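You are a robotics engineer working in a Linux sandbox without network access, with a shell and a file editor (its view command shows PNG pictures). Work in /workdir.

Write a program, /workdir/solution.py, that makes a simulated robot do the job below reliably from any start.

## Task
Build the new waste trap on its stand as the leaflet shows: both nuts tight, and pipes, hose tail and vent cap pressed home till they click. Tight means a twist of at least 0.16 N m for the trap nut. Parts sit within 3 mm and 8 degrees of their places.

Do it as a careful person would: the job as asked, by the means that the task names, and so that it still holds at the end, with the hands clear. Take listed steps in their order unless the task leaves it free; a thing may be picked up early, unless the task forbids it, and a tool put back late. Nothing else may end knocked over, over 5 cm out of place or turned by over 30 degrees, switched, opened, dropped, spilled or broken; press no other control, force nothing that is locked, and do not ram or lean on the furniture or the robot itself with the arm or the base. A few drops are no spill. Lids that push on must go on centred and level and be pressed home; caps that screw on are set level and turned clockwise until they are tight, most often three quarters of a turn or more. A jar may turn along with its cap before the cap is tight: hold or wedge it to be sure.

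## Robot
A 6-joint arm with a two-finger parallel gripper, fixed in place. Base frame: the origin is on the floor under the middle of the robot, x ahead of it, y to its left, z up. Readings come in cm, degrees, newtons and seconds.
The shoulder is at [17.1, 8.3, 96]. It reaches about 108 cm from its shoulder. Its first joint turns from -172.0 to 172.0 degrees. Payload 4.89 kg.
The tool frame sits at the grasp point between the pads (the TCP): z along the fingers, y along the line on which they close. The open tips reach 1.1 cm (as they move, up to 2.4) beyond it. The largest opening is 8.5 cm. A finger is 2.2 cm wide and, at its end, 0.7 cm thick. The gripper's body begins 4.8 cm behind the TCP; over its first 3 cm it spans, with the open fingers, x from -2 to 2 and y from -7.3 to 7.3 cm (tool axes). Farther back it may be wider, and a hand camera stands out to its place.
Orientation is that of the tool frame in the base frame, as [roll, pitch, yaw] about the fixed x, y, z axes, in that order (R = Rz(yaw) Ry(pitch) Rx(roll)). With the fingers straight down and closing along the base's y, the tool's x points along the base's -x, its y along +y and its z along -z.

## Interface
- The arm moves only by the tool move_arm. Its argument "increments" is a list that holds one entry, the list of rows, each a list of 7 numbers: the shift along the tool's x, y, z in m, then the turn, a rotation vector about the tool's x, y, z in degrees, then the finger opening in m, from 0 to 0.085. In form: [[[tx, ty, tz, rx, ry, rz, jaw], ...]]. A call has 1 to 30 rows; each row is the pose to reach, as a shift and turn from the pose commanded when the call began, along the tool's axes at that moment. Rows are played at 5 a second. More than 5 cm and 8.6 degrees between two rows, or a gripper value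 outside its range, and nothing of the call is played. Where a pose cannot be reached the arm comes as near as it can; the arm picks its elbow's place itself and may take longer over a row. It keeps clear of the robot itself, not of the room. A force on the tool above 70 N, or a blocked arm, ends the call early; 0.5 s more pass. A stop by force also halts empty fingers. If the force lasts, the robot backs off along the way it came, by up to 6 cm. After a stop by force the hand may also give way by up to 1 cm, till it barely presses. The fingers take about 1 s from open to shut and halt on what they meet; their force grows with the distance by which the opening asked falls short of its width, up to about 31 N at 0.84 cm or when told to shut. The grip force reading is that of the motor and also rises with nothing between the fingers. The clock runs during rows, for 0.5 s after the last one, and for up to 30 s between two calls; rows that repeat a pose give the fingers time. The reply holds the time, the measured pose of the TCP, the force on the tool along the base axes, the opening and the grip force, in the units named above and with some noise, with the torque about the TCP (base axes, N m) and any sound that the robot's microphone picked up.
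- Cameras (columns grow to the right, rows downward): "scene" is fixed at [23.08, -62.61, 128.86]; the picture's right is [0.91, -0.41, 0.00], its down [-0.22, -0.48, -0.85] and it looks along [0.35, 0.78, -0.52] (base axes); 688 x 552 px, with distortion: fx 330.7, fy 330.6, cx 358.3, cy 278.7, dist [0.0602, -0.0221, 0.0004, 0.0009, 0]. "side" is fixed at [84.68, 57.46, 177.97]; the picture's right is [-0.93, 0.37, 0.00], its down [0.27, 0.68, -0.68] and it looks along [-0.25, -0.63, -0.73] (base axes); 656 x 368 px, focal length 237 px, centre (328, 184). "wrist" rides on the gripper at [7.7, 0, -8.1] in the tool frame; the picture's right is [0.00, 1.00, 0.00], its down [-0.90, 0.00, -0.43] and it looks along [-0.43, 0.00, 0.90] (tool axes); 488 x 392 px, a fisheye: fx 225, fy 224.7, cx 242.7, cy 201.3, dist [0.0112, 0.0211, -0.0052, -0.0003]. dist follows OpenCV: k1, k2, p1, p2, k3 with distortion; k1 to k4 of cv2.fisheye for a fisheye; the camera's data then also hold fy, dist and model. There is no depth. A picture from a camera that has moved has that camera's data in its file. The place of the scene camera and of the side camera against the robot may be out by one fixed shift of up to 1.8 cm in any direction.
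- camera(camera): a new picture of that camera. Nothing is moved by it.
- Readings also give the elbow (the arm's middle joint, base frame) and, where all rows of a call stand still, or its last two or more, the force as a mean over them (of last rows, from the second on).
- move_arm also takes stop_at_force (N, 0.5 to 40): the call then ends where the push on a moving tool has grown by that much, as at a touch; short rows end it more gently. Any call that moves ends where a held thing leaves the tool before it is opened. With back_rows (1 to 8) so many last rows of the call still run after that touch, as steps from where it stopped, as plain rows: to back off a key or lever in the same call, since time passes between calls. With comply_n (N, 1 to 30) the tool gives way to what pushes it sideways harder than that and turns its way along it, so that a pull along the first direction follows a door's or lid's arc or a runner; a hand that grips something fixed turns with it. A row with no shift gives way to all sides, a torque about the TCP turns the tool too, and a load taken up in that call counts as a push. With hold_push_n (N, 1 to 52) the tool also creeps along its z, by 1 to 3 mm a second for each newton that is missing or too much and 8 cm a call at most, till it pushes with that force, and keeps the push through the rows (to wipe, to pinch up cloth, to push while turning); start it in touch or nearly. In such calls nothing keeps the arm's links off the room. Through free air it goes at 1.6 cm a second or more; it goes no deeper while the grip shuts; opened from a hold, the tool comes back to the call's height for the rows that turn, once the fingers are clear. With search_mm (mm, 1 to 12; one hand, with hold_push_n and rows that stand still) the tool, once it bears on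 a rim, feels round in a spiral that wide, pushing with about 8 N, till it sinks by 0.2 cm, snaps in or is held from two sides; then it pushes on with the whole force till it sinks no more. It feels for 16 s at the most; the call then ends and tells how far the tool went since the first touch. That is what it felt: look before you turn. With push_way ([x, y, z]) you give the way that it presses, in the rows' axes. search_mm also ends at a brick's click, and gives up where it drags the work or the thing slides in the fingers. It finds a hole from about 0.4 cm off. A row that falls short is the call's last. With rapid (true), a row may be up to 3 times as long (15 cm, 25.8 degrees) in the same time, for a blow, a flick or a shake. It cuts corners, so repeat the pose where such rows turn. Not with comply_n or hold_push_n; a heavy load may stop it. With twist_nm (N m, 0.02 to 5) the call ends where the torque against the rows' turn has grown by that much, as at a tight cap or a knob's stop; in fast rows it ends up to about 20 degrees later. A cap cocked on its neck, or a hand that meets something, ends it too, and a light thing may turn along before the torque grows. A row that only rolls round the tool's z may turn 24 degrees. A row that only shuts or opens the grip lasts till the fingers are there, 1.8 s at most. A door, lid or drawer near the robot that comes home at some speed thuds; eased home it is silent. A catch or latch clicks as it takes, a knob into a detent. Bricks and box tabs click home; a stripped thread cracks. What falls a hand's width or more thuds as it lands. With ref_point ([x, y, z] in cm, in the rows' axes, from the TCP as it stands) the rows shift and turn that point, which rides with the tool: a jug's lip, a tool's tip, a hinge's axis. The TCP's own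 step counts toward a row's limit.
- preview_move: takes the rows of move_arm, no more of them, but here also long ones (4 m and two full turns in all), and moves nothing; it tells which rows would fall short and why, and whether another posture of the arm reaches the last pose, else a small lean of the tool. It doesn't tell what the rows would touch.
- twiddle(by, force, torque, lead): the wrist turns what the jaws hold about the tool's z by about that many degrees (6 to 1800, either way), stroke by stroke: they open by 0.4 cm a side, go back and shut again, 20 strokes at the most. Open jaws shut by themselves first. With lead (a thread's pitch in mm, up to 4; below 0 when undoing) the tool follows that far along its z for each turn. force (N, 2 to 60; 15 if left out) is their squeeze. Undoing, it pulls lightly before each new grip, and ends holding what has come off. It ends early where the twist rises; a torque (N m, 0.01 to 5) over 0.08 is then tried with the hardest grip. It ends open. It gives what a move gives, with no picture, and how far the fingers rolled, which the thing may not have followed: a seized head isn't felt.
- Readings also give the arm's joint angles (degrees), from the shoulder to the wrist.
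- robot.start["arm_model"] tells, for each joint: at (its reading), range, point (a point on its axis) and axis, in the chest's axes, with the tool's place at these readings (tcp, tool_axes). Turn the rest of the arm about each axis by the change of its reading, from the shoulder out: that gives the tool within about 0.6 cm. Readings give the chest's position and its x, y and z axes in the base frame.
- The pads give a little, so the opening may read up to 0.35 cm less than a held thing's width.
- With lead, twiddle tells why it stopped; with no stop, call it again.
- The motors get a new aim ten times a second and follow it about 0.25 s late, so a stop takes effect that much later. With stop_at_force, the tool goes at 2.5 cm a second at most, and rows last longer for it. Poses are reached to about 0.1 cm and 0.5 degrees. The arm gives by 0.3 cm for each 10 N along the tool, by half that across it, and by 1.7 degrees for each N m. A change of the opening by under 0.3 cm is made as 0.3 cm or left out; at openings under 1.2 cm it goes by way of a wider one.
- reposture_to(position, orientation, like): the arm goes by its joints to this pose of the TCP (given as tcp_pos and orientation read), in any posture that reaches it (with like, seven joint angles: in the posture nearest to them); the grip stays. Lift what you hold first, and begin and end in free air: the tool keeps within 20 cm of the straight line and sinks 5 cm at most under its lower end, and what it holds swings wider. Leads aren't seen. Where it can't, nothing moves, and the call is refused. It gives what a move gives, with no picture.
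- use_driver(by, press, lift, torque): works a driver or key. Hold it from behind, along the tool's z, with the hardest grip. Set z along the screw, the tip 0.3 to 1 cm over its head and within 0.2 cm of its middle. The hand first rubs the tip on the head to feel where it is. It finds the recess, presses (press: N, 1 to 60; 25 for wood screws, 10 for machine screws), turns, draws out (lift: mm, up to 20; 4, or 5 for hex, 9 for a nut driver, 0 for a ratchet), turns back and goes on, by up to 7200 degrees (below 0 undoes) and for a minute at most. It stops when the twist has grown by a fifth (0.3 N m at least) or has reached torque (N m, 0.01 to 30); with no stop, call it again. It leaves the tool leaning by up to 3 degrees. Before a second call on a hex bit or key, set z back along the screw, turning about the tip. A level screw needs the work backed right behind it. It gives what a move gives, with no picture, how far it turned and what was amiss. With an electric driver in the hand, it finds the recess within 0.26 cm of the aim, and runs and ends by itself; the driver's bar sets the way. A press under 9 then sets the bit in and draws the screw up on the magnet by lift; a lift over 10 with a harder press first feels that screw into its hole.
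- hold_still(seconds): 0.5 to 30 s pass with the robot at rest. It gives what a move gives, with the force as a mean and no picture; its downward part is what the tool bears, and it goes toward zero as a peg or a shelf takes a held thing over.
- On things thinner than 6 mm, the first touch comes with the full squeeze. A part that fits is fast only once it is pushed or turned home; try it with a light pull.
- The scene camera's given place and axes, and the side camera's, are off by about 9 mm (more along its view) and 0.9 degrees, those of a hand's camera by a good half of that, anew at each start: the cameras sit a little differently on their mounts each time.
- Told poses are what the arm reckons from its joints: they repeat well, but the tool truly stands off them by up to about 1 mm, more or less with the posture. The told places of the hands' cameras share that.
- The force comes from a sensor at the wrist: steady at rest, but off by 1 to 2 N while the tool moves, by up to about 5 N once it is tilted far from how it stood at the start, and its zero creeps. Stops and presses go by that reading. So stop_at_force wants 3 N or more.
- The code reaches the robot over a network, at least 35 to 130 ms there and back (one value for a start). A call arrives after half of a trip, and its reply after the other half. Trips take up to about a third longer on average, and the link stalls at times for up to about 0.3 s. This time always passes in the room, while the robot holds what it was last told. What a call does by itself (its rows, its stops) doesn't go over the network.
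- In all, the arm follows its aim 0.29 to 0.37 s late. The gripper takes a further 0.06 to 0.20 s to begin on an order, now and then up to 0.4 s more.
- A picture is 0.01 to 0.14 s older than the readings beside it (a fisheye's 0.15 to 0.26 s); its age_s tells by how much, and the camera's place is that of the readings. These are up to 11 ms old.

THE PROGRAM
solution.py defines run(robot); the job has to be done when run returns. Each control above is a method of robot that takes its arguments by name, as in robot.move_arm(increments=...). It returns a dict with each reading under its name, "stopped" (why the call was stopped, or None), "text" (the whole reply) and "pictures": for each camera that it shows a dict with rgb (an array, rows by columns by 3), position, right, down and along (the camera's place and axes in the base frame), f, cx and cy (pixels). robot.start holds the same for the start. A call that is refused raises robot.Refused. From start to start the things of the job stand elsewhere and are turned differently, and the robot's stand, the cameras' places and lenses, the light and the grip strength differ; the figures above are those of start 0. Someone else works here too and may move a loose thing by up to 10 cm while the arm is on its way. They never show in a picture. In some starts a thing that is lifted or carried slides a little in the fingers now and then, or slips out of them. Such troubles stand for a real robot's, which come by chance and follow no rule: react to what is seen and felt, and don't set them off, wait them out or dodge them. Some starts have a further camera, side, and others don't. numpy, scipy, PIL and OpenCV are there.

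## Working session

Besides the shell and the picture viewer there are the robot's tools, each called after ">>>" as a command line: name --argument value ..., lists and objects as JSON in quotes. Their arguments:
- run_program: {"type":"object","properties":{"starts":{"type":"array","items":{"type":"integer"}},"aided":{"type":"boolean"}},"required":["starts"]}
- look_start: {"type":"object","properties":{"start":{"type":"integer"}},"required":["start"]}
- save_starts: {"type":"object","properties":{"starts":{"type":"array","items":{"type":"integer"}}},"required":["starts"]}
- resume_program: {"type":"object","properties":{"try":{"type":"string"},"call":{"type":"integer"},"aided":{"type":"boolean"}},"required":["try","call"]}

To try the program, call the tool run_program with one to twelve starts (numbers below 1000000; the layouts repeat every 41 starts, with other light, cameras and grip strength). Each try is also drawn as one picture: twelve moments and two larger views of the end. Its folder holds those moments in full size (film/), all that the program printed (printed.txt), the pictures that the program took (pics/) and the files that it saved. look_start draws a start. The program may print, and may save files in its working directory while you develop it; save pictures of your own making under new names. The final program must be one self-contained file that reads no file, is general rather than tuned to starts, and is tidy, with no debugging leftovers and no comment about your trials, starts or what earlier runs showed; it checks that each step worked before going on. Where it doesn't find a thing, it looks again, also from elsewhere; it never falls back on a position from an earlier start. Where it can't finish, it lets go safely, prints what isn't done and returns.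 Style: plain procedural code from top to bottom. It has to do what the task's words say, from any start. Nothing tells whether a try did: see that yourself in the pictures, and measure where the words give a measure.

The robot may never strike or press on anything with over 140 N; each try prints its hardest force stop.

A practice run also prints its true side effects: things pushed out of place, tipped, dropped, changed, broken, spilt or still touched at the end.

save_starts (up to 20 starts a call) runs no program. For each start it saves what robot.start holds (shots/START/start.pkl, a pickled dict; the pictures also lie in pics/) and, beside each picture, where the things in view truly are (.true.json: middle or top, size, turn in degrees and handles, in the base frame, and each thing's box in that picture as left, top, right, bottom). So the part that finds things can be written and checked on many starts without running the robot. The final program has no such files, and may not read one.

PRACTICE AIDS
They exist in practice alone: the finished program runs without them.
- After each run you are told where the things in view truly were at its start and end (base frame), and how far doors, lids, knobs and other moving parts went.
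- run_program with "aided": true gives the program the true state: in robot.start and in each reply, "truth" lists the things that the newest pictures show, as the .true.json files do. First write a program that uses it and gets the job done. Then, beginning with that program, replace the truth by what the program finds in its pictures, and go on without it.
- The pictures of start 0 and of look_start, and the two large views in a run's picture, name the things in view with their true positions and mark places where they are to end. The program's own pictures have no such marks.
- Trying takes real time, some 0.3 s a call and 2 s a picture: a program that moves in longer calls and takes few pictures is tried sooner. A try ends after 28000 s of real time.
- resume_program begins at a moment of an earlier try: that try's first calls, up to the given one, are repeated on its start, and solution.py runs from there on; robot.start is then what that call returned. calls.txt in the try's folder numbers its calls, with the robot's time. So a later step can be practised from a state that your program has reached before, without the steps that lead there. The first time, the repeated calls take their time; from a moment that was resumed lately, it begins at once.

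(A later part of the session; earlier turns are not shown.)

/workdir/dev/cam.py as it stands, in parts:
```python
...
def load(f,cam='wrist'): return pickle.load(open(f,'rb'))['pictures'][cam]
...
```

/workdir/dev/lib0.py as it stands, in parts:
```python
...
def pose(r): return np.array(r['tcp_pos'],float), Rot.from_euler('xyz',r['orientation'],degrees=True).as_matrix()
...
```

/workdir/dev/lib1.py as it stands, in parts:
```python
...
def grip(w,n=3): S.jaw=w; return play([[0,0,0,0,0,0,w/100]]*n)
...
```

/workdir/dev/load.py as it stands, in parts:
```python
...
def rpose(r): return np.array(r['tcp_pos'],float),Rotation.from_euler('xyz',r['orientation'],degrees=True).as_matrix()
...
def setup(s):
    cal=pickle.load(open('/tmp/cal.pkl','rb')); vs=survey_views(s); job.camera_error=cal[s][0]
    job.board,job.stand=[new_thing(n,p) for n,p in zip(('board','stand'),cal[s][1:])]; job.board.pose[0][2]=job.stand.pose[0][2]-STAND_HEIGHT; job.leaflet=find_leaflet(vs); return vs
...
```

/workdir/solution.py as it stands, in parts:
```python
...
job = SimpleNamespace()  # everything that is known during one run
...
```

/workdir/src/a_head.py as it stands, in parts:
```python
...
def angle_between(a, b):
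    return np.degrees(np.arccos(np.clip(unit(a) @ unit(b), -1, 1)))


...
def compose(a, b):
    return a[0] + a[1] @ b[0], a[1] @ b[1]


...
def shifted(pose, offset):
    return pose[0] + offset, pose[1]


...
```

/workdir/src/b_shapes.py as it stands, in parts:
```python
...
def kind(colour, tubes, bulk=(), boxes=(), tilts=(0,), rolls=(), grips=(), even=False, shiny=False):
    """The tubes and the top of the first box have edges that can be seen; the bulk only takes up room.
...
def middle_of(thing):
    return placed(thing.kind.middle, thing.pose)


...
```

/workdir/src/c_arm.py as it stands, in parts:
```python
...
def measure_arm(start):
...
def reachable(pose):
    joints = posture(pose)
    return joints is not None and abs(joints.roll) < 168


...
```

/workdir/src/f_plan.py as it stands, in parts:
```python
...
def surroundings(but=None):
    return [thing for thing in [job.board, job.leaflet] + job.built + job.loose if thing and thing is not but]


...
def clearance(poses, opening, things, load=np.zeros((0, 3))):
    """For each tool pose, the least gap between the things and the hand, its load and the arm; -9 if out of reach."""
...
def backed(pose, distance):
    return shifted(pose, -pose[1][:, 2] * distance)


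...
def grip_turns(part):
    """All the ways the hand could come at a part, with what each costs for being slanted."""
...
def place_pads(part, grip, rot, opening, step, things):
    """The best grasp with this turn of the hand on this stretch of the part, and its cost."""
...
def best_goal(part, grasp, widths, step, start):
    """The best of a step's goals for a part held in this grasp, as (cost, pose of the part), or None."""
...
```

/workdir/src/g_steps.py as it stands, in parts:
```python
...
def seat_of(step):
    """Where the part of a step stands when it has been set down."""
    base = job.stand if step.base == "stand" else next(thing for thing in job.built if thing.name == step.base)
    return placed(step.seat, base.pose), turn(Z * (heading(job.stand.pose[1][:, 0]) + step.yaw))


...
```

```bash
cd /workdir; cat > /tmp/t4.py <<'E'
exec(open('/workdir/dev/load.py').read())
s=int(sys.argv[1]); name=sys.argv[2]
vs=setup(s); st=pickle.load(open(f'shots/{s}/start.pkl','rb')); measure_arm(st); job.pose=rpose(st)
job.loose=list(pickle.load(open(f'/tmp/det{s}.pkl','rb'))[0]); job.built=[job.stand]
for sp in STEPS:
    p=next(q for q in job.loose if q.name==sp.name)
    if sp.name==name: break
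    job.loose=[q for q in job.loose if q is not p]; p.pose=seat_of(sp); job.built.append(p)
print(job.arm.base,p.pose[1][:,2],p.pose[1][:,0],job.leaflet.pose[0],job.board.pose[0])
things=surroundings(p); grip=p.kind.grips[0]; n=0
for cost,rot in sorted(grip_turns(p),key=lambda e:e[0]):
    R=p.pose[1]@rot; op=min(8.5,grip[2]+.7)
    if not reachable((middle_of(p),R)): continue
    pads=place_pads(p,grip,rot,op,sp,things)
    if not pads: continue
    tool=compose(p.pose,pads[1]); n+=1
    if n<14: print('%.1f'%cost,'along',R[:,2],'x',R[:,0],'slant %.0f'%angle_between(rot[:,2],-Z),'pads %.1f'%pads[0],clearance([backed(tool,b) for b in (0,2,4,6)]+[shifted(tool,Z*4)],op,things),min(things,key=lambda t:clearance([tool],op,[t])[0]).name,(best_goal(p,pads[1],(grip[2],op),sp,tool) or [None])[0])
print(n)
E
python3 /tmp/t4.py 7 'vent cap'; python3 /tmp/t4.py 13 'inlet pipe';  python3 /tmp/t4.py 40 bowl
```

```text
[ 5.99  0.   95.99] [ 1.   -0.06  0.02] [ 0.03  0.18 -0.98] [99.28  1.45 73.94] [77.68  5.88 75.02]
2.1 along [ 0.02 -0.   -1.  ] x [-1.    0.06 -0.02] slant 90 pads 0.1 [-1.63 -1.16 -0.93 -0.83 -0.87] nut 0.1730768108423708
2.3 along [ 0.03  0.26 -0.97] x [-1.    0.06 -0.02] slant 90 pads 0.3 [-0.84 -0.46 -0.89 -0.26 -0.76] nut 0.16803945979821333
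2.3 along [ 0.   -0.26 -0.97] x [-1.    0.06 -0.02] slant 90 pads 0.3 [-0.26  0.19  1.23  0.88  0.5 ] nut 0.16777447921969044
2.8 along [ 0.27 -0.02 -0.96] x [-0.96  0.05 -0.27] slant 105 pads 0.1 [-1.87 -1.4  -1.68 -1.95 -2.4 ] outlet tee None
3.0 along [ 0.29  0.23 -0.93] x [-0.96  0.12 -0.27] slant 105 pads 0.6 [-2.54 -2.26 -2.19 -1.51 -2.21] stand None
3.0 along [ 0.26 -0.27 -0.93] x [-0.96 -0.01 -0.27] slant 105 pads 0.6 [-1.81 -1.82 -1.36 -0.07 -1.88] stand None
3.6 along [ 0.51 -0.03 -0.86] x [-0.86  0.05 -0.51] slant 120 pads 0.4 [-3.81 -3.44 -3.28 -3.28 -1.45] outlet tee None
3.7 along [ 0.71 -0.22 -0.67] x [0.71 0.14 0.69] slant 135 pads 1.5 [-3.17 -9.   -9.   -9.   -2.41] nut None
3.8 along [ 0.53  0.19 -0.83] x [-0.85  0.18 -0.5 ] slant 120 pads 1.0 [-3.03 -2.38 -2.38 -2.38 -1.78] stand None
3.8 along [ 0.5  -0.25 -0.83] x [-0.86 -0.08 -0.5 ] slant 120 pads 1.0 [-2.82 -2.16 -1.38 -1.38 -2.33] stand None
4.6 along [ 0.72 -0.04 -0.7 ] x [-0.69  0.04 -0.72] slant 135 pads 0.7 [-4.56 -4.41 -4.41 -4.41 -4.49] outlet tee None
4.8 along [ 0.73  0.14 -0.67] x [-0.68  0.22 -0.69] slant 135 pads 1.5 [-4.   -4.   -4.   -3.84 -4.19] nut None
4.8 along [ 0.71 -0.22 -0.67] x [-0.71 -0.14 -0.69] slant 135 pads 1.5 [-3.13 -3.13 -3.13 -2.37 -3.12] nut None
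17
[ 6.    0.   95.99] [0.56 0.77 0.31] [ 0.81 -0.44 -0.39] [100.97   0.25  73.79] [82.57 11.04 74.91]
1.0 along [ 0.23 -0.11 -0.97] x [0.64 0.76 0.06] slant 75 pads 0.4 [-0.07 -0.06  0.95  2.88 -9.  ] bowl 1.6348901183829678
1.2 along [ 0.18  0.25 -0.95] x [0.56 0.77 0.31] slant 90 pads 1.6 [0.06 1.11 3.07 5.05 2.93] bowl None
1.4 along [ 0.39  0.09 -0.92] x [0.56 0.77 0.31] slant 90 pads 0.7 [-0.04 -0.05  0.75  2.58  1.07] bowl None
1.4 along [-0.03  0.39 -0.92] x [0.56 0.77 0.31] slant 90 pads 1.2 [-9. -9. -9. -9. -9.] board None
1.6 along [ 0.4  -0.27 -0.88] x [0.69 0.72 0.09] slant 75 pads 0.4 [-0.1  -0.06  0.96  2.74  1.44] bowl 1.708413316056981
1.8 along [ 0.23 -0.11 -0.97] x [-0.64 -0.76 -0.06] slant 75 pads 0.4 [-9.   -0.1   0.97  2.91 -9.  ] board 0.9987236421540324
1.9 along [ 0.32  0.44 -0.84] x [0.5  0.68 0.55] slant 105 pads 1.1 [-0.01  0.92  2.74  4.65  3.24] bowl None
2.0 along [ 0.56 -0.08 -0.82] x [0.56 0.77 0.31] slant 90 pads 0.5 [-0.73 -0.07  0.03  1.47  0.69] bowl None
2.1 along [ 0.52  0.28 -0.81] x [0.44 0.72 0.54] slant 105 pads 0.8 [-0.5  -0.06  0.15  1.8   0.33] bowl None
2.1 along [ 0.12  0.58 -0.81] x [0.55 0.64 0.54] slant 105 pads 0.7 [-0.06  1.41  3.4   5.39  3.34] bowl None
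2.2 along [ 0.18  0.25 -0.95] x [-0.56 -0.77 -0.31] slant 90 pads 1.6 [-0.05  1.02  2.97  4.95  2.83] bowl None
2.4 along [ 0.4  -0.27 -0.88] x [-0.69 -0.72 -0.09] slant 75 pads 0.4 [-0.05 -0.03  0.98  2.76  1.44] bowl 0.9215739805257768
2.4 along [ 0.39  0.09 -0.92] x [-0.56 -0.77 -0.31] slant 90 pads 0.7 [-0.08 -0.03  0.78  2.61  1.1 ] bowl 1.8341618560027146
40
[ 5.99  0.   96.01] [0.85 0.11 0.51] [ 0.48  0.2  -0.85] [99.96 18.68 73.84] [77.56 15.91 74.97]
2.1 along [ 0.71  0.09 -0.7 ] x [0.69 0.09 0.71] slant 105 pads 0.7 [-9.    0.9   1.51  2.39 -9.  ] board None
2.3 along [ 0.66  0.33 -0.67] x [0.71 0.02 0.71] slant 105 pads 0.7 [-2.64 -2.26 -1.13  0.2  -4.08] inlet pipe None
2.8 along [ 0.58  0.56 -0.59] x [ 0.73 -0.04  0.69] slant 105 pads 0.7 [-4.68 -5.   -4.19 -2.55 -4.68] inlet pipe None
3.0 along [ 0.38  0.55 -0.75] x [-0.85 -0.11 -0.51] slant 90 pads 0.7 [-9.   -9.   -4.29 -3.33 -9.  ] board 1.2465722982555816
3.2 along [ 0.71  0.09 -0.7 ] x [-0.69 -0.09 -0.71] slant 105 pads 0.7 [-9.    0.9   1.51  2.39 -9.  ] board None
3.4 along [ 0.82  0.33 -0.47] x [ 0.51 -0.07  0.86] slant 120 pads 0.7 [-0.56  0.2   0.91  1.81  0.52] stand None
3.4 along [ 0.66  0.33 -0.67] x [-0.71 -0.02 -0.71] slant 105 pads 0.7 [-2.64 -2.26 -1.13  0.2  -4.08] inlet pipe None
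3.9 along [ 0.75  0.53 -0.39] x [ 0.55 -0.18  0.81] slant 120 pads 0.7 [-2.74 -2.38 -1.39 -0.09 -3.97] stand None
3.9 along [ 0.58  0.56 -0.59] x [-0.73  0.04 -0.69] slant 105 pads 0.7 [-4.68 -5.   -4.19 -2.55 -4.68] inlet pipe None
4.3 along [ 0.86  0.11 -0.49] x [-0.49 -0.06 -0.87] slant 120 pads 0.7 [-9.   -2.06 -1.71 -0.51  0.33] board None
4.4 along [ 0.82  0.33 -0.47] x [-0.51  0.07 -0.86] slant 120 pads 0.7 [-2.5  -1.71 -1.04  0.28  0.35] board None
5.0 along [ 0.75  0.53 -0.39] x [-0.55  0.18 -0.81] slant 120 pads 0.7 [-2.74 -2.38 -1.39 -0.32 -3.97] stand None
12
```

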